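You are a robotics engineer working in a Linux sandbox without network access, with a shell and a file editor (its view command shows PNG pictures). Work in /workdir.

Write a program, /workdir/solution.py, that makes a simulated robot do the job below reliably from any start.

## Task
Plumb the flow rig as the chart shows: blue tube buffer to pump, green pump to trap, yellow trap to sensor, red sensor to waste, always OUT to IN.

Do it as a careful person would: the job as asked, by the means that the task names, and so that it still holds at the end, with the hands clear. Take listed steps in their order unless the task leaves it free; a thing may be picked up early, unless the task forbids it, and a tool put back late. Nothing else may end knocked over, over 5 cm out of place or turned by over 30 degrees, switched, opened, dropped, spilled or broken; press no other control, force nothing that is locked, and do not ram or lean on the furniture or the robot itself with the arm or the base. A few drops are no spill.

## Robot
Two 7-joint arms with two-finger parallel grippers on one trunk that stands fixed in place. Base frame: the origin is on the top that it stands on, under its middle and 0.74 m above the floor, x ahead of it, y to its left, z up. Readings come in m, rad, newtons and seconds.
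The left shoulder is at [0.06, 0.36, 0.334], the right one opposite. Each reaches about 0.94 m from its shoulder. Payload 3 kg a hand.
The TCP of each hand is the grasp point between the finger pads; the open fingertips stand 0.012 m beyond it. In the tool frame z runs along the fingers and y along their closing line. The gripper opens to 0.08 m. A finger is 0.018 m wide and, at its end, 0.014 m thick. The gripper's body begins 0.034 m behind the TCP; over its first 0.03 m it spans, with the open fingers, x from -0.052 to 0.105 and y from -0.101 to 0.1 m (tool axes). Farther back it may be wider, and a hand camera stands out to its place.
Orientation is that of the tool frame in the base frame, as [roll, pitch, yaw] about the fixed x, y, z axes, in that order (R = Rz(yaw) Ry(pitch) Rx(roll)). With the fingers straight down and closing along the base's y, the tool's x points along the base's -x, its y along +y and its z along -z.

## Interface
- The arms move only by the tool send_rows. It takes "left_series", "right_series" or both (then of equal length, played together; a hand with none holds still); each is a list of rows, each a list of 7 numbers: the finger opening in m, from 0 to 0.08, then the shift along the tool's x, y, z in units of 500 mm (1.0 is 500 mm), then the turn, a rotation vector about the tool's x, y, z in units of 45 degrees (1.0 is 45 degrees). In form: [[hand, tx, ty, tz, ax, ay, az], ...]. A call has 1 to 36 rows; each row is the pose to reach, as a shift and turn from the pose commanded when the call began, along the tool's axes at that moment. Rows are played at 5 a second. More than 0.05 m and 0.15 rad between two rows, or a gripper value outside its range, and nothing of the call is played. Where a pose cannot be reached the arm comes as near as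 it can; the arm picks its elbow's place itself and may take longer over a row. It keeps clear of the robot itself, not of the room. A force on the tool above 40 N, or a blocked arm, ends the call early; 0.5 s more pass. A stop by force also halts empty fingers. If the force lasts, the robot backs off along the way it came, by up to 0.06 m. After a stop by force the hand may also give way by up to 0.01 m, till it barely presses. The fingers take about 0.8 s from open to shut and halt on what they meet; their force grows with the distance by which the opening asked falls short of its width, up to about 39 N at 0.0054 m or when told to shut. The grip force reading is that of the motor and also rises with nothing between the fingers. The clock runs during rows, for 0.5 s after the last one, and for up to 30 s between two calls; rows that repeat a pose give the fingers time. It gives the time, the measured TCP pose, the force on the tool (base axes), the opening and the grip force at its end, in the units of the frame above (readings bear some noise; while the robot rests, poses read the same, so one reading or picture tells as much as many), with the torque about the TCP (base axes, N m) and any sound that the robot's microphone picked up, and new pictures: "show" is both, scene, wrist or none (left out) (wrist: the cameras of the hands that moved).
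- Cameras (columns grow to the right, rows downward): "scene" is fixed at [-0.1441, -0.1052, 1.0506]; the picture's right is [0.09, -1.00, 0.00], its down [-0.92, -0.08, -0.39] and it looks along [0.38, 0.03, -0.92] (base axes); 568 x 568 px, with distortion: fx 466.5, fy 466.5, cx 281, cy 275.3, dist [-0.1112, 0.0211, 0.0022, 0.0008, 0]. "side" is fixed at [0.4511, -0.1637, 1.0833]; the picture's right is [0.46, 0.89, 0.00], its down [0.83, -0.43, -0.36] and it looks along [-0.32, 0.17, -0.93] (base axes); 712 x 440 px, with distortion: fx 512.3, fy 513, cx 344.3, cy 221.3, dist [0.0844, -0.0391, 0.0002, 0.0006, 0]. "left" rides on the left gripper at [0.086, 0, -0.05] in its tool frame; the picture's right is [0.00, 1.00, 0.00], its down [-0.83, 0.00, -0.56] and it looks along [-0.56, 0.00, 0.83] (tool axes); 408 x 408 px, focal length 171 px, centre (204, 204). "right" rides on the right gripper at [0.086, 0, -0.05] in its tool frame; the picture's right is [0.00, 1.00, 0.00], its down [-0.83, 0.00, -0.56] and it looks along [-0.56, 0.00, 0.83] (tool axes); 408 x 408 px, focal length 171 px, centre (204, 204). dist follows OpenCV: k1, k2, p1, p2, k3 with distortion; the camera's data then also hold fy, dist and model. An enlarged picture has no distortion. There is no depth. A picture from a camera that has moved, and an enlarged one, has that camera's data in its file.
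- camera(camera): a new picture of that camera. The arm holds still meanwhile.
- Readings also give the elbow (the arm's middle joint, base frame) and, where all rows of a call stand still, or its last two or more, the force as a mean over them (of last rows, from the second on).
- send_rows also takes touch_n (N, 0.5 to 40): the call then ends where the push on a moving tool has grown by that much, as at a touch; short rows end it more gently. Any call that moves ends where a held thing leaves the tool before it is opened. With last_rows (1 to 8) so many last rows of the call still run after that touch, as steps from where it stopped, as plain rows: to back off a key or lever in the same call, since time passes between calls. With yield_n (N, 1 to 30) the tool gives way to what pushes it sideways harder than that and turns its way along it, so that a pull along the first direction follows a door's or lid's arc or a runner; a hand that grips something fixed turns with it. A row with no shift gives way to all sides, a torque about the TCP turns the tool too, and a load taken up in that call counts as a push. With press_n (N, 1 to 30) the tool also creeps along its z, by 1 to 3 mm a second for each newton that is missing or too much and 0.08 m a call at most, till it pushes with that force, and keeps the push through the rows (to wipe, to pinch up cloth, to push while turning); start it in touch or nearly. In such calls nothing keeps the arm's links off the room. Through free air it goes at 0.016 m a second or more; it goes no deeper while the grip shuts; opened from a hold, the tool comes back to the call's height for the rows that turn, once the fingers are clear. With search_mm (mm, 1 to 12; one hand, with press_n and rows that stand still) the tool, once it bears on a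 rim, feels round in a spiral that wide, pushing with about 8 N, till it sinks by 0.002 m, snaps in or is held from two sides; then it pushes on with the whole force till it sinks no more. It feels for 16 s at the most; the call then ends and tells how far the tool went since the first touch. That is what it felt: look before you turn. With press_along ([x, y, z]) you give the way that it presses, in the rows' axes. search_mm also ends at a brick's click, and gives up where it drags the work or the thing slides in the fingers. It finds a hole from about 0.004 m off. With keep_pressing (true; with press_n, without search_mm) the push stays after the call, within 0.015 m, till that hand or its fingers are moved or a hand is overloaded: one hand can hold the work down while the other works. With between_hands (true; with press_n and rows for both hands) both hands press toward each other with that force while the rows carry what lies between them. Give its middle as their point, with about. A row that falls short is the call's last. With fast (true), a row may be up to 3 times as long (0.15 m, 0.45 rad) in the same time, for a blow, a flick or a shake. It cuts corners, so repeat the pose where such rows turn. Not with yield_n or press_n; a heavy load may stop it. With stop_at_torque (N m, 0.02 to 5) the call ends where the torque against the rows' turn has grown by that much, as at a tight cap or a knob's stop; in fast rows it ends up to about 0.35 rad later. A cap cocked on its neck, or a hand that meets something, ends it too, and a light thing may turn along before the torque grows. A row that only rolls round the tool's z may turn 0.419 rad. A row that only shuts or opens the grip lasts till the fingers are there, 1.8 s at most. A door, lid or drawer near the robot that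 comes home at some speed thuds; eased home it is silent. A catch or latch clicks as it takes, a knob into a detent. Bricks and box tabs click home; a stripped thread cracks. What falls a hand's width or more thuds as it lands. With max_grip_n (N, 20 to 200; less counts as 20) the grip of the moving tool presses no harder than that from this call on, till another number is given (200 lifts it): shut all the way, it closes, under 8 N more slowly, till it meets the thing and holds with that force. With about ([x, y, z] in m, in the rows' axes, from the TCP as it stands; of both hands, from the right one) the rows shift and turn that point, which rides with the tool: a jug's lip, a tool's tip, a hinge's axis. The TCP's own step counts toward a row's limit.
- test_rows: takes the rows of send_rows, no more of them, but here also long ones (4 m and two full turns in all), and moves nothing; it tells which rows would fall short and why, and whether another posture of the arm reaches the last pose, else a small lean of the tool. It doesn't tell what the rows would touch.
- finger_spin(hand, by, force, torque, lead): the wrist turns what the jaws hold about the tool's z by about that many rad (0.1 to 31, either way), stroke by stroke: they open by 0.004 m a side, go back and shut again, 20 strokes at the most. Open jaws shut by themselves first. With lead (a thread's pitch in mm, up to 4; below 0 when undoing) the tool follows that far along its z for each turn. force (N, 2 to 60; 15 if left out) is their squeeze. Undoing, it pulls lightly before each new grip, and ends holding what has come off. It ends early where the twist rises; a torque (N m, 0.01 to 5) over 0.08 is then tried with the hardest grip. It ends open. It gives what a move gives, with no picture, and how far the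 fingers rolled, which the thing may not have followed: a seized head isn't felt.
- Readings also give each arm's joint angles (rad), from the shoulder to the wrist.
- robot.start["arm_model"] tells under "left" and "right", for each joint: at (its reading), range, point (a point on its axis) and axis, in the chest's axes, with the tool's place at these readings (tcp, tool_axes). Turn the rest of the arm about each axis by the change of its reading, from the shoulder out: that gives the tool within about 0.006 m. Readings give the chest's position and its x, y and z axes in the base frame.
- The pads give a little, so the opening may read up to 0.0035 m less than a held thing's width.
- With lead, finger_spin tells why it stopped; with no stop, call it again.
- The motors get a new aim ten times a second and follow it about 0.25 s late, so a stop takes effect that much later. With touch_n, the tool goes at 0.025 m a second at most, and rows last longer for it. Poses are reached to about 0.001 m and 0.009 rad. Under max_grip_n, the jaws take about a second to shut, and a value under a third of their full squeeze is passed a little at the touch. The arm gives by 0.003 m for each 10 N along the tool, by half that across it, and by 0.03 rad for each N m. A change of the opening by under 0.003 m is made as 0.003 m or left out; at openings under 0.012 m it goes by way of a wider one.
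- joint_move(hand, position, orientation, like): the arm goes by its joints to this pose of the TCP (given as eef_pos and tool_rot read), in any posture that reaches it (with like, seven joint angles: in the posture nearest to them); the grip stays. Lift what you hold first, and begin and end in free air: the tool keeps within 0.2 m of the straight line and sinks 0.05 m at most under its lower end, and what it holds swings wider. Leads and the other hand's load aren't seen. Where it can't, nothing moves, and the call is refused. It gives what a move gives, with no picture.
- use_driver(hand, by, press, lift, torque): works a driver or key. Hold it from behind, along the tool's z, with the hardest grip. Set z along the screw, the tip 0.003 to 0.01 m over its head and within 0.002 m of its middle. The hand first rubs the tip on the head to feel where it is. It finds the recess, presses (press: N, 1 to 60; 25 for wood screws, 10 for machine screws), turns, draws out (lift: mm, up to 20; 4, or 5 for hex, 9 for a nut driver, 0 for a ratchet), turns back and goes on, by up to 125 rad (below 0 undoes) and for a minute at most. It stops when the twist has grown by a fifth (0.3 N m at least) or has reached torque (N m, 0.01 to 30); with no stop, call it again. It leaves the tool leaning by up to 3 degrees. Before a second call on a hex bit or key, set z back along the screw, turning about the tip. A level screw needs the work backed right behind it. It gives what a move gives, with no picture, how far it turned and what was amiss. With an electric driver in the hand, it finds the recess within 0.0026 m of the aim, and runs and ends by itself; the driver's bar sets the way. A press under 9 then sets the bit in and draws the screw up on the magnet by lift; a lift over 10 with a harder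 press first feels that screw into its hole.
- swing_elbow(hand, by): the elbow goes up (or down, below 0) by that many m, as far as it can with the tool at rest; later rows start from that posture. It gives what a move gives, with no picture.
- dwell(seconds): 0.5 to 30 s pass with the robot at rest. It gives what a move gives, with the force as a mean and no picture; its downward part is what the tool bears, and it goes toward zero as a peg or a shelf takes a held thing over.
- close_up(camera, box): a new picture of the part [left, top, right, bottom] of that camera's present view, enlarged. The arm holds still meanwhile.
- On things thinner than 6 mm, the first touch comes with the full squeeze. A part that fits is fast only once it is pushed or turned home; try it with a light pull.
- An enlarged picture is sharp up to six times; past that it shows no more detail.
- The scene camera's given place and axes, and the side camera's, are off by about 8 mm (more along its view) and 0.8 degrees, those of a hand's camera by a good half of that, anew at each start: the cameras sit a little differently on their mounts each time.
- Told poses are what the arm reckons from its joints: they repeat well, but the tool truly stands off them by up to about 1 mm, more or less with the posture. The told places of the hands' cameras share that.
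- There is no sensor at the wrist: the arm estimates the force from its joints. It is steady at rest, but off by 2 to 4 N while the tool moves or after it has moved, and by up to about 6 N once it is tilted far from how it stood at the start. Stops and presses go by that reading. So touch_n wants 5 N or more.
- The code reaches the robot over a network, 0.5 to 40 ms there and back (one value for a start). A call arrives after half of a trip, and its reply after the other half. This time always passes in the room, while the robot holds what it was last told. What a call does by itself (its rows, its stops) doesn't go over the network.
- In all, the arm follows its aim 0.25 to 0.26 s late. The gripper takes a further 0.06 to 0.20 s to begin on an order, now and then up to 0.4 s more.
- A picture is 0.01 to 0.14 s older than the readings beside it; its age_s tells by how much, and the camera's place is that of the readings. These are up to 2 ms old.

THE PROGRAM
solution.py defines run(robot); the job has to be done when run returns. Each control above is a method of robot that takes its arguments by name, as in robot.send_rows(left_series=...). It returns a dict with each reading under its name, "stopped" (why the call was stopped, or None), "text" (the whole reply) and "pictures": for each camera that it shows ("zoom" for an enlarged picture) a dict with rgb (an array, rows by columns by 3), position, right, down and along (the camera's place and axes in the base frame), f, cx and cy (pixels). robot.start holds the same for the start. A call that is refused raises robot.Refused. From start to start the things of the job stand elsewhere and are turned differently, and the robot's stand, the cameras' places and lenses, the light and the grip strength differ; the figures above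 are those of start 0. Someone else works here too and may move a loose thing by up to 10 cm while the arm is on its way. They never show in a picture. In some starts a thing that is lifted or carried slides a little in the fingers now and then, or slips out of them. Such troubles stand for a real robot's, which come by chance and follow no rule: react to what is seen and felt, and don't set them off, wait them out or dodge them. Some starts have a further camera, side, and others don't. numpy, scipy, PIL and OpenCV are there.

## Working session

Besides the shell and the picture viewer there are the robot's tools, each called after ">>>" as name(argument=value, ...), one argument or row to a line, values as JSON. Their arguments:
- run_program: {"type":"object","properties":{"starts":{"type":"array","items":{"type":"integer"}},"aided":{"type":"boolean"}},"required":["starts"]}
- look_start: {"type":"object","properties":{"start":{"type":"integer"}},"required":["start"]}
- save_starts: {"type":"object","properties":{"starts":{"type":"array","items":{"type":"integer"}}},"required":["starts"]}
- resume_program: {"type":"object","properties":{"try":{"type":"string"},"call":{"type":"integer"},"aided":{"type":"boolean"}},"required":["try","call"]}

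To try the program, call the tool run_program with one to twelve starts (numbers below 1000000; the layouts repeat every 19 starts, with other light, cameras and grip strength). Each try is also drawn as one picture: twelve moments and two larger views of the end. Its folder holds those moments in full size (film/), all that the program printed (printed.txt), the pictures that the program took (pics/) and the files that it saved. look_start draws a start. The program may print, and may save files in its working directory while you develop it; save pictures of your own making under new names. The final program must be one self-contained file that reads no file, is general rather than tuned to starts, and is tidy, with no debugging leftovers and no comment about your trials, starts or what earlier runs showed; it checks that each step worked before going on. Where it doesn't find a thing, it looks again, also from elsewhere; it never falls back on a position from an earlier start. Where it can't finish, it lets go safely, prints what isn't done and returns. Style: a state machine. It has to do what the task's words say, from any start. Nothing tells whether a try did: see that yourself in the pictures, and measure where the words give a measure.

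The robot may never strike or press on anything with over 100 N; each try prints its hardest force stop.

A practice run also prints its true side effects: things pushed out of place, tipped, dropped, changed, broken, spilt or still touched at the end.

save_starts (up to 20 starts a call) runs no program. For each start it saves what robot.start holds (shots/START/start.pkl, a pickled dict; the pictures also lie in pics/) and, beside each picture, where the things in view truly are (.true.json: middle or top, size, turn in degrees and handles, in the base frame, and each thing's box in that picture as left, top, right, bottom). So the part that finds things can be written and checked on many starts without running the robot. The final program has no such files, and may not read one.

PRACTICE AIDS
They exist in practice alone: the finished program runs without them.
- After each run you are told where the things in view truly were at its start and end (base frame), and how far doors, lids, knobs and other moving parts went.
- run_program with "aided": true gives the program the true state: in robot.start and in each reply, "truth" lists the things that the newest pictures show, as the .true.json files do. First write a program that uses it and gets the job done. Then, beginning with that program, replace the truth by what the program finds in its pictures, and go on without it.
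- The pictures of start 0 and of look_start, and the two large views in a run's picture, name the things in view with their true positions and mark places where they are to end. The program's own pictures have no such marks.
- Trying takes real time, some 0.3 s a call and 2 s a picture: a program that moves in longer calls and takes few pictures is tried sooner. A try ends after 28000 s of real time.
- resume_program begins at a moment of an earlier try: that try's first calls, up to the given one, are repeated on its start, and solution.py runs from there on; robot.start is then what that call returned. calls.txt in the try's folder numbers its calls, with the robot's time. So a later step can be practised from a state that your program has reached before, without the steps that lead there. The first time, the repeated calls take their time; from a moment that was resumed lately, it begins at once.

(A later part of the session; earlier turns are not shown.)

```bash
cd /workdir && ls && wc -l src/*.py && cat src/a_model.py
```

```text
__pycache__
dev
pics
runs
shots
solution.py
src
src_013
start0
v
  189 src/a_model.py
  326 src/b_see.py
  133 src/c_plan.py
  124 src/d_move.py
  515 src/e_job.py
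 1287 total
"""Plumb the flow rig: plug both ends of four coloured tubes into their ports, OUT before IN.

The program is a state machine (class Plumber). Each hand's camera is first calibrated on the
rig's ports. Then each connector is looked for, measured from three sides, gripped by its collar
(after being laid out afresh if it lies badly), carried to its port and pressed in until it snaps.
Lengths are in metres and angles in degrees, in the base frame unless a comment says otherwise.
"""
import itertools
from dataclasses import dataclass, field

import cv2
import numpy as np
from scipy.optimize import least_squares
from scipy.spatial.transform import Rotation

# The job: the colour of each tube, the module whose OUT it leaves and the one whose IN it enters.
JOB = (("blue", "BUFFER", "PUMP"), ("green", "PUMP", "TRAP"),
       ("yellow", "TRAP", "SENSOR"), ("red", "SENSOR", "WASTE"))

# The build of the rig. Its frame: x into the panel, y along it to the left, z up from the table.
MODULES = ("BUFFER", "TRAP", "PUMP", "SENSOR", "WASTE")
MODULE_PITCH, MODULE_WIDTH, MODULE_DEPTH, MODULE_HEIGHT = 0.112, 0.096, 0.095, 0.085
MODULE_TOPS = {"BUFFER": (0.031, 0.182), "TRAP": (0.017, 0.135), "PUMP": (0.033, 0.114),
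               "SENSOR": (0.033, 0.100), "WASTE": (0.031, 0.182)}  # radius and height
PORT_OFFSETS = {"IN": 0.026, "OUT": -0.026}  # a module's only port is in its middle
PORT_HEIGHT, PORT_HOLE, PORT_RING = 0.047, 0.0034, 0.0082
BAND_HEIGHT = 0.0745

# A connector along its axis, from its middle: (rear, front, radius) of each part.
COLLAR, RELIEF, NOSE = (-0.013, 0.011, 0.0065), (-0.021, -0.013, 0.0035), (0.011, 0.021, 0.003)
TUBE_RADIUS = 0.0023

# Paints after white balance: hue, its tolerance, and the saturations of "none" and "all".
PAINTS = {"blue": (226, 14, 0.20, 0.48), "green": (132, 30, 0.12, 0.32),
          "yellow": (46, 18, 0.30, 0.58), "red": (0, 20, 0.26, 0.54)}

UP = np.array([0.0, 0.0, 1.0])


def unit(vector):
    return vector / np.linalg.norm(vector, axis=-1, keepdims=True)


def wrap(angle):
    return (angle + 180.0) % 360.0 - 180.0


def grid(*ranges):
    """All combinations of the values in the ranges, along a new last axis."""
    return np.stack(np.meshgrid(*ranges, indexing="ij"), axis=-1)


def attitude(yaw=0.0, pitch=0.0, roll=0.0):
    """The axes (as columns) of a thing that points along +x, turned left, nose up and rolled."""
    return Rotation.from_euler("ZYX", [yaw, -pitch, roll], degrees=True).as_matrix()


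def tool_axes(yaw=0.0, tilt=0.0, roll=0.0):
    """Fingers down and the camera behind them; a positive tilt points the fingers forward."""
    return attitude(yaw, tilt, roll) @ np.diag([-1.0, 1.0, -1.0])


def heading_of(direction):
    return np.degrees(np.arctan2(direction[1], direction[0]))


def pitch_of(direction):
    return np.degrees(np.arcsin(np.clip(direction[2], -1.0, 1.0)))


@dataclass(frozen=True)
class Port:
    """A port of the rig and the colour that belongs in it."""
    colour: str
    module: str
    kind: str

    def __str__(self):
        return f"{self.colour} tube in {self.module} {self.kind}"

    @property
    def partner(self):
        """The port for the tube's other end."""
        return next(port for port in PORTS if port.colour == self.colour and port != self)


PORTS = [Port(colour, module, kind) for colour, source, sink in JOB
         for module, kind in ((source, "OUT"), (sink, "IN"))]


@dataclass
class Pose:
    position: np.ndarray
    axes: np.ndarray

    def __matmul__(self, other):
        return Pose(self.place(other.position), self.axes @ other.axes)

    def place(self, points):
        return self.position + np.asarray(points) @ self.axes.T

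    def inverse(self):
        return Pose(-self.position @ self.axes, self.axes.T)

    def shifted(self, shift):
        return Pose(self.position + shift, self.axes)

    def drawn_back(self, distance):
        return self.shifted(-distance * self.axes[:, 2])

    def at_height(self, z):
        return self.shifted((z - self.position[2]) * UP)

    def is_near(self, other, distance, turn):
        return (np.linalg.norm(self.position - other.position) < distance
                and np.abs(self.axes - other.axes).max() < np.radians(turn))

    def towards(self, goal, step, turn=0.12):
        """Poses on the straight way to the goal, at most step (m) and turn (rad) apart."""
        shift = goal.position - self.position
        twist = Rotation.from_matrix(self.axes.T @ goal.axes).as_rotvec()
        count = int(max(np.linalg.norm(shift) / step, np.linalg.norm(twist) / turn)) + 1
        return [Pose(self.position + part * shift,
                     self.axes @ Rotation.from_rotvec(part * twist).as_matrix())
                for part in np.arange(1, count + 1) / count]


@dataclass
class Connector:
    centre: np.ndarray
    axis: np.ndarray  # from the tube to the nose
    quality: float = 1.0

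    def at(self, along):
        return self.centre + np.multiply.outer(along, self.axis)

    def rims(self, rear, front, radius):
        """Points round the two ends of a cylinder on the connector's axis."""
        side = unit(np.cross(self.axis, UP + [1e-3, 0.0, 0.0]))
        turn = np.linspace(0, 2 * np.pi, 20, endpoint=False)[:, None]
        ring = np.cos(turn) * side + np.sin(turn) * np.cross(self.axis, side)
        return (self.at([rear, front])[:, None] + radius * ring).reshape(-1, 3)


class Rig:
    """Where the rig stands: the middle of its panel's foot, and its turn."""

    def __init__(self, x, y, z, yaw):
        self.pose = np.array([x, y, z, yaw])
        self.origin, self.yaw, self.axes = self.pose[:3], yaw, attitude(yaw)
        self.inward = self.axes[:, 0]

    def to_base(self, points):
        return self.origin + np.asarray(points) @ self.axes.T

    def to_rig(self, points):
        return (np.asarray(points) - self.origin) @ self.axes

    @staticmethod
    def module_y(module):
        return MODULE_PITCH * ((len(MODULES) - 1) / 2 - MODULES.index(module))

    @classmethod
    def port_y(cls, port):
        paired = sum(other.module == port.module for other in PORTS) > 1
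        return cls.module_y(port.module) + paired * PORT_OFFSETS[port.kind]

    def mouth(self, port):
        return self.to_base([0.0, self.port_y(port), PORT_HEIGHT])

    def seat(self, port):
        """A connector that is home in this port."""
        return Connector(self.mouth(port) - COLLAR[1] * self.inward, self.inward)

    def clearance(self, points, plugged):
        """The least distance of the points from the rig and from the plugged connectors."""
        half = self.module_y(MODULES[0]) + MODULE_PITCH / 2
        blocks = [(MODULE_DEPTH / 2, 0.0, MODULE_DEPTH / 2, half, MODULE_HEIGHT)]
        blocks += [(0.045, self.module_y(module), radius, radius, height)
                   for module, (radius, height) in MODULE_TOPS.items()]
        reach = (COLLAR[1] - RELIEF[0]) / 2
        blocks += [(-reach, self.port_y(port), reach, COLLAR[2], PORT_HEIGHT + COLLAR[2])
                   for port in plugged]
        blocks, local = np.array(blocks), self.to_rig(points)[:, None]
        beside = np.maximum(np.abs(local[..., :2] - blocks[:, :2]) - blocks[:, 2:4], 0.0)
        above = np.maximum(local[..., 2] - blocks[:, 4], 0.0)
        return float(np.sqrt(((beside ** 2).sum(-1) + above ** 2).min()))
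```

```bash
cd /workdir && cat src/b_see.py
```

```text
# ---------------------------------------------------------------------------------------------
# Seeing
# ---------------------------------------------------------------------------------------------

class View:
    """A picture of a hand's camera, with that camera's place corrected for its mount."""

    def __init__(self, picture, tool, mount, white):
        self.rgb = np.asarray(picture["rgb"], np.float32) / (255.0 * np.float32(white))
        self.grey = self.rgb.mean(axis=2)
        self.hsv = cv2.cvtColor(cv2.GaussianBlur(self.rgb, (0, 0), 0.7) + 0.01, cv2.COLOR_RGB2HSV)
        self.paints = {colour: self.paint(*spec) for colour, spec in PAINTS.items()}
        self.hidden = np.zeros_like(self.grey)
        self.focal = picture["f"]
        self.middle = np.array([picture["cx"], picture["cy"]]) - 0.5
        self.tool = tool
        self.told_origin = np.array(picture["position"])
        self.told_axes = np.array([picture["right"], picture["down"], picture["along"]])
        self.remount(mount)

    def remount(self, mount):
        """mount: the camera's shift and turn (rad) from its told place, in the tool's axes."""
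        self.origin = self.told_origin + self.tool @ mount[:3]
        self.axes = self.told_axes @ Rotation.from_rotvec(self.tool @ mount[3:]).as_matrix().T

    def paint(self, hue, tolerance, none, full):
        near = np.clip((tolerance - np.abs(wrap(self.hsv[..., 0] - hue))) / 5.0 + 0.5, 0, 1)
        return near * np.clip((self.hsv[..., 1] - none) / (full - none), 0, 1)

    def hide(self, corners):
        """Disregard what lies behind or within the convex body with these corners."""
        pixels = np.clip(self.project(corners), -1e4, 1e4).astype(np.int32)
        cv2.fillConvexPoly(self.hidden, cv2.convexHull(pixels), 1.0)
        for paint in self.paints.values():
            paint[self.hidden > 0] = 0.0

    def covered(self, colour):
        """Where something else may hide a thing of this colour."""
        others = [paint for name, paint in self.paints.items() if name != colour]
        return np.max(others + [self.hidden], axis=0)

    def project(self, points):
        local = (points - self.origin) @ self.axes.T
        return self.middle + self.focal * local[..., :2] / np.maximum(local[..., 2:], 1e-3)

    def rays(self, pixels):
        flat = (pixels - self.middle) / self.focal
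        return np.concatenate([flat, np.ones_like(flat[..., :1])], axis=-1) @ self.axes

    def pixel_size(self, points):
        return (points - self.origin) @ self.axes[2] / self.focal

    def shows(self, point, margin=0):
        pixel = self.project(point)
        return bool(np.all(pixel > margin) and np.all(pixel < len(self.grey) - 1 - margin))

    def sample(self, image, points, outside=0.0):
        """The image's values where a two-dimensional array of points appears."""
        where = np.clip(self.project(points), -1e4, 1e4).astype(np.float32)
        return cv2.remap(image, where, None, cv2.INTER_LINEAR, borderValue=outside)


def white_of(picture):
    """The colour cast of a camera, from a picture that shows mostly grey and white things."""
    rgb = cv2.blur(np.asarray(picture["rgb"], np.float32), (5, 5)).reshape(-1, 3)
    rgb = rgb[(rgb.min(axis=1) > 30) & (rgb.max(axis=1) < 245)]
    return np.median(rgb / rgb.mean(axis=1, keepdims=True), axis=0) if len(rgb) else np.ones(3)


def find_rig(view):
    """The rig's rough place, by the light and dark pattern of its front; None if it isn't seen."""
    grey = cv2.GaussianBlur(view.grey, (0, 0), 1.0)
    middles = np.array([Rig.module_y(module) for module in MODULES])
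    across = (middles[:, None] + MODULE_WIDTH * np.array([-0.42, 0.0, 0.42])).ravel()
    ends = (middles[0] + MODULE_WIDTH / 2 + 0.012) * np.array([1, -1])
    groups = [(1.0, grid([0.0], across, [0.058])), (1.0, grid([0.007], across, [MODULE_HEIGHT])),
              (1.0, grid([0.0], middles, [0.02, 0.035])), (0.4, grid([0.0], across, [BAND_HEIGHT])),
              (0.3, grid([0.0], middles[1:] + MODULE_PITCH / 2, [0.04, 0.06, 0.08])),
              (0.5, grid([0.0], [Rig.port_y(port) for port in PORTS], [PORT_HEIGHT])),
              (0.6, grid([0.0], ends, [0.04, 0.06, 0.08])), (0.6, grid([-0.01], middles, [0.0]))]
    points = np.concatenate([group.reshape(-1, 3) for _, group in groups])
    light = np.concatenate([np.full(group.size // 3, value) for value, group in groups])
    light = unit(light - light.mean())
    places = grid(np.arange(0.18, 0.42, 0.003), np.arange(-0.18, 0.18, 0.004), [0.0])
    places = places.reshape(-1, 1, 3)
    best, found = 0.6, None
    for yaw in np.arange(-20.0, 20.1, 1.0):
        seen = view.sample(grey, places + points @ attitude(yaw).T, float(grey.mean()))
        seen -= seen.mean(axis=1, keepdims=True)
        score = seen @ light / (np.linalg.norm(seen, axis=1) + 0.02)
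        if score.max() > best:
            best, found = score.max(), Rig(*places[score.argmax(), 0], yaw)
    return found


def match_ports(view, rig, slack):
    """The pixels of the empty ports that the view shows within slack of their expected places."""
    step, half = 0.0004, 27
    radius = step * np.linalg.norm(grid(*[np.arange(-half, half + 1)] * 2), axis=-1)
    model = np.select([radius < PORT_HOLE, radius < PORT_RING], [0.2, 0.6], 1.0)
    model = cv2.GaussianBlur(model.astype(np.float32), (0, 0), 1.2)
    reach = int(slack / step)
    span = step * np.arange(-half - reach, half + reach + 1)
    patch = grid([0.0], span, span)[0] @ rig.axes.T
    scores = {port: cv2.matchTemplate(view.sample(view.grey, rig.mouth(port) + patch), model,
                                      cv2.TM_CCOEFF_NORMED)
              for port in PORTS if view.shows(rig.mouth(port))}
    matches = {}
    for port, score in scores.items():
        i, j = np.unravel_index(score.argmax(), score.shape)
        if score[i, j] < 0.85 or min(i, j) < 1 or max(i, j) >= 2 * reach:
            continue
        fine = [0.5 * (a - c) / min(a - 2 * b + c, -1e-9)
                for a, b, c in (score[i - 1:i + 2, j], score[i, j - 1:j + 2])]
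        shift = step * (np.array([i, j]) + fine - reach)
        matches[port] = view.project(rig.mouth(port) + rig.axes[:, 1:] @ shift)
    return matches


def calibrate(views, rig):
    """The camera's mount and the rig's place that best explain the ports in all the views.

    Returns None if too few ports are seen or if they don't agree."""
    state = np.r_[np.zeros(6), rig.pose]
    spread = np.array([0.005] * 3 + [0.008] * 3 + [0.05, 0.05, 0.0001, 10.0])
    expected = state.copy()

    def errors(guess):
        placed, parts = Rig(*guess[6:]), [0.2 * (guess - expected) / spread]
        for view, found in zip(views, matches):
            view.remount(guess[:6])
            for port, pixel in found.items():
                mouth = placed.mouth(port)
                parts.append((view.project(mouth) - pixel) * view.pixel_size(mouth) * 1000)
        return np.concatenate(parts)

    for slack in (0.024, 0.008, 0.003):
        matches = [match_ports(view, Rig(*state[6:]), slack) for view in views]
        if sum(len(found) >= 2 for found in matches) < 3:
            return None
        state = least_squares(errors, state, loss="soft_l1", f_scale=0.3, x_scale=spread).x
        miss = np.abs(errors(state)[len(state):])
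    return (state[:6], Rig(*state[6:])) if np.median(miss) < 0.5 else None


def outline_distance(view, connector, pixels):
    """How far the pixels lie outside the outline of the connector's coloured parts."""
    distances = []
    for part in (COLLAR, RELIEF, (RELIEF[0] - 0.008, RELIEF[0], TUBE_RADIUS)):
        rims = view.project(connector.rims(*part))
        hull = rims[cv2.convexHull(rims.astype(np.float32), returnPoints=False)[:, 0]]
        edges = np.roll(hull, -1, axis=0) - hull + 1e-9
        normals = unit(edges[:, ::-1] * [1, -1])
        distances.append((pixels @ normals.T - (hull * normals).sum(axis=1)).max(axis=1))
    return np.min(distances, axis=0)


def fit_connector(views, colour, guess, spread, rounds=2):
    """Move a guessed connector till its outline covers its colour in all the views.

    spread: how far it may be off along its axis, sideways, upward, in heading and in pitch."""
    frame = attitude(heading_of(guess.axis), pitch_of(guess.axis))
    spread, state = np.array([*spread, 0.0002]), np.zeros(6)  # the last one swells the outline
    views = [view for view in views if view.shows(guess.centre, 5)]

    def moved(change):
        change = change * spread
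        return Connector(guess.centre + frame @ change[:3], frame @ attitude(*change[3:5])[:, 0])

    def cover(change, view, pixels):
        outside = outline_distance(view, moved(change), pixels) * view.pixel_size(guess.centre)
        return 0.5 - 0.5 * np.tanh((outside - (change[5] - 0.5) * spread[5]) / 0.0006)

    def errors(change):
        return np.concatenate([change] + [0.3 * (cover(change, view, pixels) - seen) * weight
                                          for view, pixels, seen, weight in patches])

    if not views:
        return Connector(guess.centre, guess.axis, 0.0)
    for _ in range(rounds):
        patches, connector = [], moved(state)
        for view in views:
            size = view.pixel_size(guess.centre)
            pixels = view.project(connector.centre) + grid(
                *[np.arange(-0.026, 0.026, 0.0007) / size] * 2).reshape(-1, 2)
            keep = (outline_distance(view, connector, pixels) * size < 0.004) & np.all(
                (pixels > 0) & (pixels < len(view.grey) - 1), axis=1)
            where = pixels[None, keep].astype(np.float32)
            seen, other = (cv2.remap(image, where, None, cv2.INTER_LINEAR)[0]
                           for image in (view.paints[colour], view.covered(colour)))
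            patches.append((view, pixels[keep], seen, 1.0 - other))
        state = least_squares(errors, state, max_nfev=12, ftol=1e-3, xtol=1e-3).x
    connector, overlaps = moved(state), []
    for view, pixels, seen, weight in patches:
        model = cover(state, view, pixels)
        overlaps.append((np.minimum(model, seen) * weight).sum()
                        / max((np.maximum(model, seen) * weight).sum(), 1.0))
    connector.quality = float(np.mean(overlaps))
    return connector


def connector_stencil(heading, step):
    """Weights that favour a connector with that heading on a map of one colour."""
    span = step * np.arange(-int(0.028 / step), int(0.028 / step) + 1)
    along, side, _ = np.moveaxis(grid(span, span, [0.0])[:, :, 0] @ attitude(heading), -1, 0)
    side = np.abs(side)
    beside = (along > COLLAR[0] + 0.001) & (along < COLLAR[1] - 0.001)
    behind = (along > RELIEF[0] - 0.005) & (along < COLLAR[0] - 0.002)
    ahead = (along > COLLAR[1] + 0.002) & (along < COLLAR[1] + 0.007)
    parts = ((0.5, beside & (side < 0.003)), (0.4, beside & (side > 0.003) & (side < 0.0058)),
             (0.1, behind & (side < 0.002)), (-0.4, beside & (side > 0.0085) & (side < 0.011)),
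             (-0.3, behind & (side > 0.0055) & (side < 0.009)), (-0.3, ahead & (side < 0.004)))
    return sum(weight * part / part.sum() for weight, part in parts).astype(np.float32)


def spot_connectors(views, colour, rig, y_range, heights, least):
    """Rough places of the connectors of one colour in front of the rig, the likeliest first."""
    step = 0.0012
    xs, ys = np.arange(-rig.origin[0] - 0.02, 0.0, step), np.arange(*y_range, step)
    headings = np.arange(0.0, 360.0, 15.0)
    stencils = [connector_stencil(heading, step) for heading in headings]
    others = [view.covered(colour) for view in views]
    best = np.zeros((len(xs), len(ys)), np.float32)
    best_height, best_heading = best.copy(), best.copy()
    for height in heights:
        points = rig.to_base(grid(xs, ys, [height])[:, :, 0])
        own = np.array([view.sample(view.paints[colour], points) for view in views])
        hidden = np.array([view.sample(other, points, 1.0) for view, other in zip(views, others)])
        solid = np.minimum((own + 0.8 * hidden).min(axis=0), own.max(axis=0) + 0.4 * hidden.min(0))
        if not solid.any():
            continue
        for heading, stencil in zip(headings, stencils):
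            score = cv2.filter2D(solid, -1, stencil, borderType=cv2.BORDER_CONSTANT) - height
            better = score > best
            best[better] = score[better]
            best_height[better], best_heading[better] = height, heading
    found = []
    while best.max() > least and len(found) < 5:
        i, j = np.unravel_index(best.argmax(), best.shape)
        found.append(Connector(rig.to_base([xs[i], ys[j], best_height[i, j]]),
                               attitude(rig.yaw + best_heading[i, j])[:, 0], float(best[i, j])))
        way = attitude(best_heading[i, j])[1::-1, 0] / step
        ends = [tuple(int(value) for value in [j, i] + along * way) for along in (-0.02, 0.006)]
        cv2.line(best, *ends, 0.0, int(0.018 / step))
    return found


def settled(connector):
    """The connector resting on the table, if it was measured to lie about that low."""
    axis = connector.axis if abs(pitch_of(connector.axis)) > 2.5 else connector.axis * [1, 1, 0]
    resting = Connector(connector.centre.copy(), unit(axis), connector.quality)
    resting.centre[2] -= resting.rims(*COLLAR)[:, 2].min()
    return resting if connector.centre[2] < resting.centre[2] + 0.0015 else connector


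def measure_connectors(views, colour, rig, near):
    """The connectors of one colour near a place, measured in several views."""
    y = rig.to_rig(near)[1]
    heights = (0.0065, 0.011, 0.017, 0.024, 0.032, 0.040, PORT_HEIGHT)
    found = []
    for rough in spot_connectors(views, colour, rig, (y - 0.12, y + 0.12), heights, 0.45):
        fits = [fit_connector(views, colour, Connector(rough.centre, sign * rough.axis),
                              (0.005, 0.005, 0.005, 15, 15)) for sign in (1, -1)]
        found.append(settled(max(fits, key=lambda fit: fit.quality)))
    kept = []
    for fit in sorted(found, key=lambda fit: -fit.quality):
        if fit.quality > 0.65 and all(np.linalg.norm(fit.centre - k.centre) > 0.011 for k in kept):
            kept.append(fit)
    return kept[:2]


def nose_points(views, colour, rig, near):
    """Points (x, y, z, radius) on the white noses of the connectors of one colour near a place."""
    y = rig.to_rig(near)[1]
    found = spot_connectors(views, colour, rig, (y - 0.12, y + 0.12), (0.0065, 0.011), 0.6)
    points = [np.r_[point, NOSE[2]] for one in found for point in one.at([0.014, 0.018])]
    return np.reshape(points, (-1, 4))


def tube_points(views, colour, rig):
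    """Points (x, y, z, radius) on the middle line of a tube, as the first view shows it."""
    ridges, gaps = [], []
    for view in views:
        depth = cv2.distanceTransform((view.paints[colour] > 0.5).astype(np.uint8), cv2.DIST_L2, 5)
        ridge = (depth > 1.5) & (depth > cv2.dilate(depth, np.ones((5, 5))) - 0.8)
        gap = cv2.distanceTransform((~ridge).astype(np.uint8), cv2.DIST_L2, 5)
        ridges.append((ridge, depth))
        gaps.append(np.where(view.covered(colour) > 0.5, np.minimum(gap, 2.5), gap))
    first, (ridge, depth) = views[0], ridges[0]
    rows, columns = np.nonzero(ridge)
    rays = first.rays(np.stack([columns, rows], axis=1).astype(float))
    down = rays[:, 2] < -0.2
    rays, widths = rays[down][:20000], depth[rows, columns][down][:20000]
    if not len(rays):
        return np.zeros((0, 4))
    heights = np.arange(TUBE_RADIUS, 0.08, 0.001)
    points = first.origin + rays[:, None] * ((heights - first.origin[2]) / rays[:, 2:])[..., None]
    miss = sum(np.minimum(view.sample(gap, points, 3.5), 8.0)
               for view, gap in zip(views[1:], gaps[1:])) / max(len(views) - 1, 1)
    level = (miss + 25.0 * heights).argmin(axis=1)
    index = np.arange(len(level))
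    points, miss = points[index, level], miss[index, level]
    radii = np.clip(widths * first.pixel_size(points), TUBE_RADIUS, COLLAR[2])
    cloud = np.c_[points, radii][(miss < 4.0) & (rig.to_rig(points)[:, 0] < 0.0)]
    _, cell = np.unique(np.round(cloud[:, :2] / 0.002), axis=0, return_inverse=True)
    cell = cell.ravel()
    return np.array([np.median(cloud[cell == k], axis=0) for k in np.unique(cell)]).reshape(-1, 4)


def trace_tube(connector, cloud, length=0.13, step=0.006):
    """Follow a tube back from its connector: a list of (distance, point, way to the connector)."""
    point, way, trace = connector.at(RELIEF[0]), -connector.axis, []
    for distance in np.arange(-RELIEF[0] + step, length, step):
        ahead = point + step * way
        near = cloud[np.linalg.norm((cloud[:, :3] - ahead) * [1, 1, 0.4], axis=1) < 0.0045, :3]
        if len(near):
            way = unit(way + unit(np.median(near, axis=0) - point))
            point = point + step * way
            trace.append((distance, point, -way))
        elif distance - (trace[-1][0] if trace else -RELIEF[0]) > 3.5 * step:
            break
        else:
            point = ahead
    return trace
```

```bash
cd /workdir && cat src/c_plan.py src/d_move.py
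```

```text
# ---------------------------------------------------------------------------------------------
# Planning grips
# ---------------------------------------------------------------------------------------------

PLUG_SPOT = -0.007  # where along a connector it is held for plugging
HOVER = 0.04
PAD_HALF, PAD_TIP, PAD_THICKNESS = 0.009, 0.012, 0.014
WRIST_BACK = 0.21  # from the tool's point to the wrist

# Points on the underside of the hand's body, its sensor box, its camera and the wrist (tool axes).
_ACROSS = np.linspace(-0.1, 0.1, 21)
_ROUND = np.array([attitude(yaw)[:, 0] for yaw in range(0, 360, 30)])
HAND_BODY = np.concatenate([points.reshape(-1, 3) for points in (
    grid([-0.019, 0.0, 0.019], _ACROSS, [-0.034]), grid([-0.03, 0.03], _ACROSS[::2], [-0.07]),
    grid([-0.052], [-0.016, 0.0, 0.016], [-0.049, -0.086]),
    grid([0.0975], [-0.02, 0.0, 0.02], [-0.055]), grid([0.074, 0.109], [-0.02, 0.02], [-0.07]),
    0.045 * _ROUND - 0.107 * UP, 0.055 * _ROUND - 0.16 * UP, 0.075 * _ROUND - WRIST_BACK * UP)])


def hand_points(pose, opening):
    sides = np.array([-1.0, 1.0])
    faces = np.outer(sides, opening / 2 + np.array([0, PAD_THICKNESS])).ravel()
    tips = grid(PAD_HALF * sides, faces, [PAD_TIP, -0.005])
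    roots = grid(0.011 * sides, sides * (opening / 2 + 0.026), [-0.03])
    return pose.place(np.concatenate([tips.reshape(-1, 3), roots.reshape(-1, 3), HAND_BODY]))


def lowest_height(axes):
    """The height of the tool's point at which the fingertips just clear the table."""
    return PAD_TIP * abs(axes[2, 2]) + PAD_HALF * abs(axes[2, 0]) + 0.0008


def strain(pose):
    """The cost of a pose that brings the wrist close to the trunk or turns it far."""
    wrist = pose.drawn_back(WRIST_BACK).position
    yaw = abs(heading_of(-pose.axes[:, 0]))
    return 25.0 * max(0.115 - wrist[0], 0.0) + 0.025 * max(yaw - 35.0, 0.0)


def interference(pose, opening, cloud):
    """How badly a hand that comes down along its fingers meets the tubes in the cloud."""
    if not len(cloud):
        return 0.0
    x, y, z = pose.inverse().place(cloud[:, :3]).T

    def depth(half_x, middle_x, half_y, bottom):
        inside = np.minimum.reduce([half_x - np.abs(x - middle_x), half_y - np.abs(y), bottom - z])
        return 1000 * float((inside + cloud[:, 3]).max())

    fingers = depth(PAD_HALF + 0.001, 0.0, opening / 2 + PAD_THICKNESS + 0.001, PAD_TIP)
    body = max(depth(0.02, 0.0, 0.1, -0.034), depth(0.02, 0.092, 0.02, -0.055))
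    return 1.5 * np.clip(fingers, 0.0, 4.0) + 0.03 * np.clip(body, 0.0, 30.0)


@dataclass
class Grip:
    """A way to take hold of a connector, or of its tube at the distance -spot behind it."""
    connector: Connector
    spot: float
    pose: Pose
    opening: float
    held: Pose  # of the connector in the tool's frame, once the jaws have turned it into line
    cost: float = 0.0
    fit_to_plug: bool = False

    @property
    def on_collar(self):
        return self.spot > RELIEF[0]

    @property
    def facing(self):
        """Whether the nose points away from the camera, as it must for plugging."""
        return self.held.axes[0, 0] < 0

    @property
    def widths(self):
        """The least and the most that the jaws read when they hold this and nothing else."""
        return 0.009 if self.on_collar else 0.0015, 0.0135 if self.spot > -0.03 else 0.0075


def make_grip(connector, spot, point, way, yaw, tilt, lift):
    """The grip at a point where connector or tube runs along way, the hand turned by yaw."""
    axes = tool_axes(yaw, tilt)
    pose = Pose(np.r_[point[:2], max(point[2] + lift, lowest_height(axes))], axes)
    heading = yaw if abs(wrap(yaw - heading_of(way))) < 90 else yaw + 180
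    lying = Pose(point, attitude(heading, pitch_of(way) if spot > RELIEF[0] else 0.0))
    skew = np.radians(wrap(heading - heading_of(way)))
    width = 2 * COLLAR[2] if spot > RELIEF[0] - PAD_HALF else 2 * RELIEF[2]
    opening = width / np.cos(skew) + 2 * PAD_HALF * abs(np.tan(skew)) + 0.008
    held = pose.inverse() @ lying.shifted(-spot * lying.axes[:, 0])
    return Grip(connector, spot, pose, opening, held, 1.4 * abs(skew))


def fits_port(grip, rig, port):
    """Whether the hand, holding the connector so, stays off the rig when it is pushed home."""
    if not grip.facing or abs(grip.spot - PLUG_SPOT) > 0.004:
        return False
    home = Pose(rig.seat(port).centre, rig.axes) @ grip.held.inverse()
    return (pitch_of(home.axes[:, 2] @ rig.axes) < -55.0
            and rig.clearance(home.place(HAND_BODY), ()) > 0.004)


def possible_grips(connector, port, own_cloud, other_cloud, rig, plugged):
    """Every grip on this connector or its tube that keeps the hand off the rig, with its cost."""
    trace = trace_tube(connector, own_cloud)
    spots = [(spot, connector.at(spot), connector.axis)
             for spot in (PLUG_SPOT, -0.0105, -0.001, 0.005, -0.016)]
    spots += [(-distance, point, way) for distance, point, way in trace[1::2]]
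    line = np.array(list(connector.at(np.arange(RELIEF[0], NOSE[1], 0.003)))
                    + [point for _, point, _ in trace])
    apart = np.linalg.norm((own_cloud[:, None, :3] - line) * [1, 1, 0.3], axis=2).min(axis=1)
    cloud = np.concatenate([own_cloud[apart > 0.006], other_cloud])
    grips = []
    for (spot, point, way), flip, skew in itertools.product(spots, (0, 180), range(-30, 31, 10)):
        yaw = wrap(heading_of(way) + flip + skew)
        manners = [(tilt, 0.007) for tilt in (-28.0, -15.0, 0.0, 13.0)]  # tilt and lift
        if spot > RELIEF[0]:
            manners += [(tilt, 0.009) for tilt in (7.0, 18.0, 22.0, 26.0, 30.0)] + [(0.0, 0.0103)]
        for tilt, lift in manners if abs(yaw) < 115 else ():
            grip = make_grip(connector, spot, point, way, yaw, tilt, lift)
            room = min(rig.clearance(hand_points(pose, grip.opening), plugged)
                       for pose in (grip.pose, grip.pose.drawn_back(HOVER)))
            if room < 0.003:
                continue
            grip.fit_to_plug = lift < 0.01 and fits_port(grip, rig, port)
            grip.cost += interference(grip.pose, grip.opening, cloud) + strain(grip.pose)
            grip.cost += 100 * max(0.007 - room, 0) + 0.004 * abs(tilt - 13.0) + (lift > 0.01)
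            grip.cost += 40 * abs(spot - PLUG_SPOT) if grip.on_collar else 2.0 - 15 * spot
            grip.cost += 1.5 * (not grip.fit_to_plug) + 1.5 * (not grip.facing)
            grips.append(grip)
    return grips


# ---------------------------------------------------------------------------------------------
# Moving
# ---------------------------------------------------------------------------------------------

CAMERA_PLACE = np.array([0.086, 0.0, -0.05])
CAMERA_AXES = np.array([[0.0, 1.0, 0.0], [-0.827, 0.0, -0.563], [-0.563, 0.0, 0.827]])
CAMERA_FOCAL, CAMERA_SIZE = 171.0, 408
PARK_JOINTS = [0.95, -0.26, -0.55, 1.75, -0.14, 1.62, 0.41]  # the shoulder turned out of the way
WORK_JOINTS = [1.2, -0.3, 0.0, 2.55, 0.0, 0.95, 1.1]  # the elbow on top
TRAVEL_HEIGHTS = (0.076, 0.1, 0.13, 0.17, 0.22)


class Setback(Exception):
    """A step didn't work; the message says how."""


class Arm:
    """One arm with its hand and camera. side is +1 for the left arm and -1 for the right."""

    def __init__(self, robot, readings, name, side):
        self.robot, self.readings, self.name, self.side = robot, readings, name, side
        self.opening = min(readings[name + "_width"], 0.08)
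        self.mount, self.white, self.rig = np.zeros(6), None, None
        self.park_pose = Pose(np.array([0.52, 0.22 * side, 0.55]), tool_axes())
        self.ready_pose = Pose(np.array([0.25, -0.02 * side, 0.29]), tool_axes())
        self.heard, self.heard_pop = "", False

    @property
    def pose(self):
        turn = Rotation.from_euler("xyz", self.readings[self.name + "_tool_rot"])
        return Pose(np.array(self.readings[self.name + "_eef_pos"]), turn.as_matrix())

    @property
    def width(self):
        return self.readings[self.name + "_width"]

    @property
    def twisted(self):
        """Whether the upper arm has crept round so far that the elbow might swing outward."""
        return abs(self.readings[self.name + "_joint angles"][2]) > 0.6

    def note(self, reply):
        self.readings.update(reply)
        self.heard = str(reply.get("heard", ""))
        self.heard_pop |= "pop" in self.heard
        return reply

    def series(self, poses):
        back, rows = self.pose.inverse(), []
        for pose in poses:
            local = back @ pose
            turn = Rotation.from_matrix(local.axes).as_rotvec() / (np.pi / 4)
            rows.append([float(value) for value in (self.opening, *local.position / 0.5, *turn)])
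        return {self.name + "_series": rows}

    def send(self, poses, **options):
        return self.note(self.robot.send_rows(**self.series(poses), **options))

    def move(self, *goals, step=0.04):
        """Go through free air from goal to goal and come to rest at the last."""
        poses = [self.pose]
        for goal in goals:
            poses += poses[-1].towards(goal, step)
        poses = poses[1:] + poses[-1:] * 2
        for first in range(0, len(poses), 36):
            stopped = self.send(poses[first:first + 36])["stopped"]
            if stopped:
                raise Setback(stopped)

    def miss(self, goal):
        """How far the fingertips and the hand are from where they should be."""
        probes = np.array([[0.0, 0.0, 0.0], [0.0, 0.1, -0.03], [0.1, 0.0, -0.05]])
        return np.linalg.norm(self.pose.place(probes) - goal.place(probes), axis=1).max()

    def feel_to(self, goal):
        """Go slowly to the goal, ending at a touch. Returns how far short of it the hand is."""
        poses = self.pose.towards(goal, max(0.005, self.miss(goal) / 30)) + [goal]
        self.send(poses[:36], touch_n=7.0)
        return np.linalg.norm(self.pose.position - goal.position)

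    def push(self, poses, direction, **options):
        """Go through the poses while pushing firmly that way. Returns whether something snapped."""
        along = (direction @ self.pose.axes).tolist()
        self.send(poses, press_n=30, press_along=along, **options)
        return "snap" in self.heard

    def set_opening(self, opening):
        self.opening = opening
        self.send([self.pose] * 2)

    def can_reach(self, *poses):
        return "fall short" not in self.robot.test_rows(**self.series(poses))["text"]

    def swing_to(self, pose, joints):
        """Go by the joints to a pose high above the rig, into the posture nearest the given one."""
        turn = Rotation.from_matrix(pose.axes).as_euler("xyz")
        reply = self.note(self.robot.joint_move(hand=self.name, position=pose.position.tolist(),
                                                orientation=turn.tolist(), like=joints))
        if reply["stopped"] or self.miss(pose) > 0.02:
            raise Setback(reply["stopped"] or f"the {self.name} arm fell short")

    def look(self, points=None):
        """A picture from this hand's camera, enlarged about the points if any are given."""
        if points is None:
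            picture = self.note(self.robot.camera(camera=self.name))["pictures"][self.name]
        else:
            local = self.pose.inverse().place(points) - CAMERA_PLACE - self.mount[:3]
            local = local @ CAMERA_AXES.T
            pixels = CAMERA_SIZE / 2 + CAMERA_FOCAL * local[:, :2] / np.maximum(local[:, 2:], 0.02)
            pixels = np.clip(pixels, 0, CAMERA_SIZE)
            half = max(np.ptp(pixels, axis=0).max(), CAMERA_SIZE / 6) / 2
            middle = np.clip((pixels.min(0) + pixels.max(0)) / 2, half, CAMERA_SIZE - half)
            box = [int(value) for value in (*(middle - half), *(middle + half))]
            picture = self.note(self.robot.close_up(camera=self.name, box=box))["pictures"]["zoom"]
        if self.white is None:
            self.white = white_of(picture)
        return View(picture, self.pose.axes, self.mount, self.white)


def around(point, reach, height=0.0):
    """The corners of a box about a point."""
    return point + grid([-reach, reach], [-reach, reach], [-height, height]).reshape(-1, 3)
```

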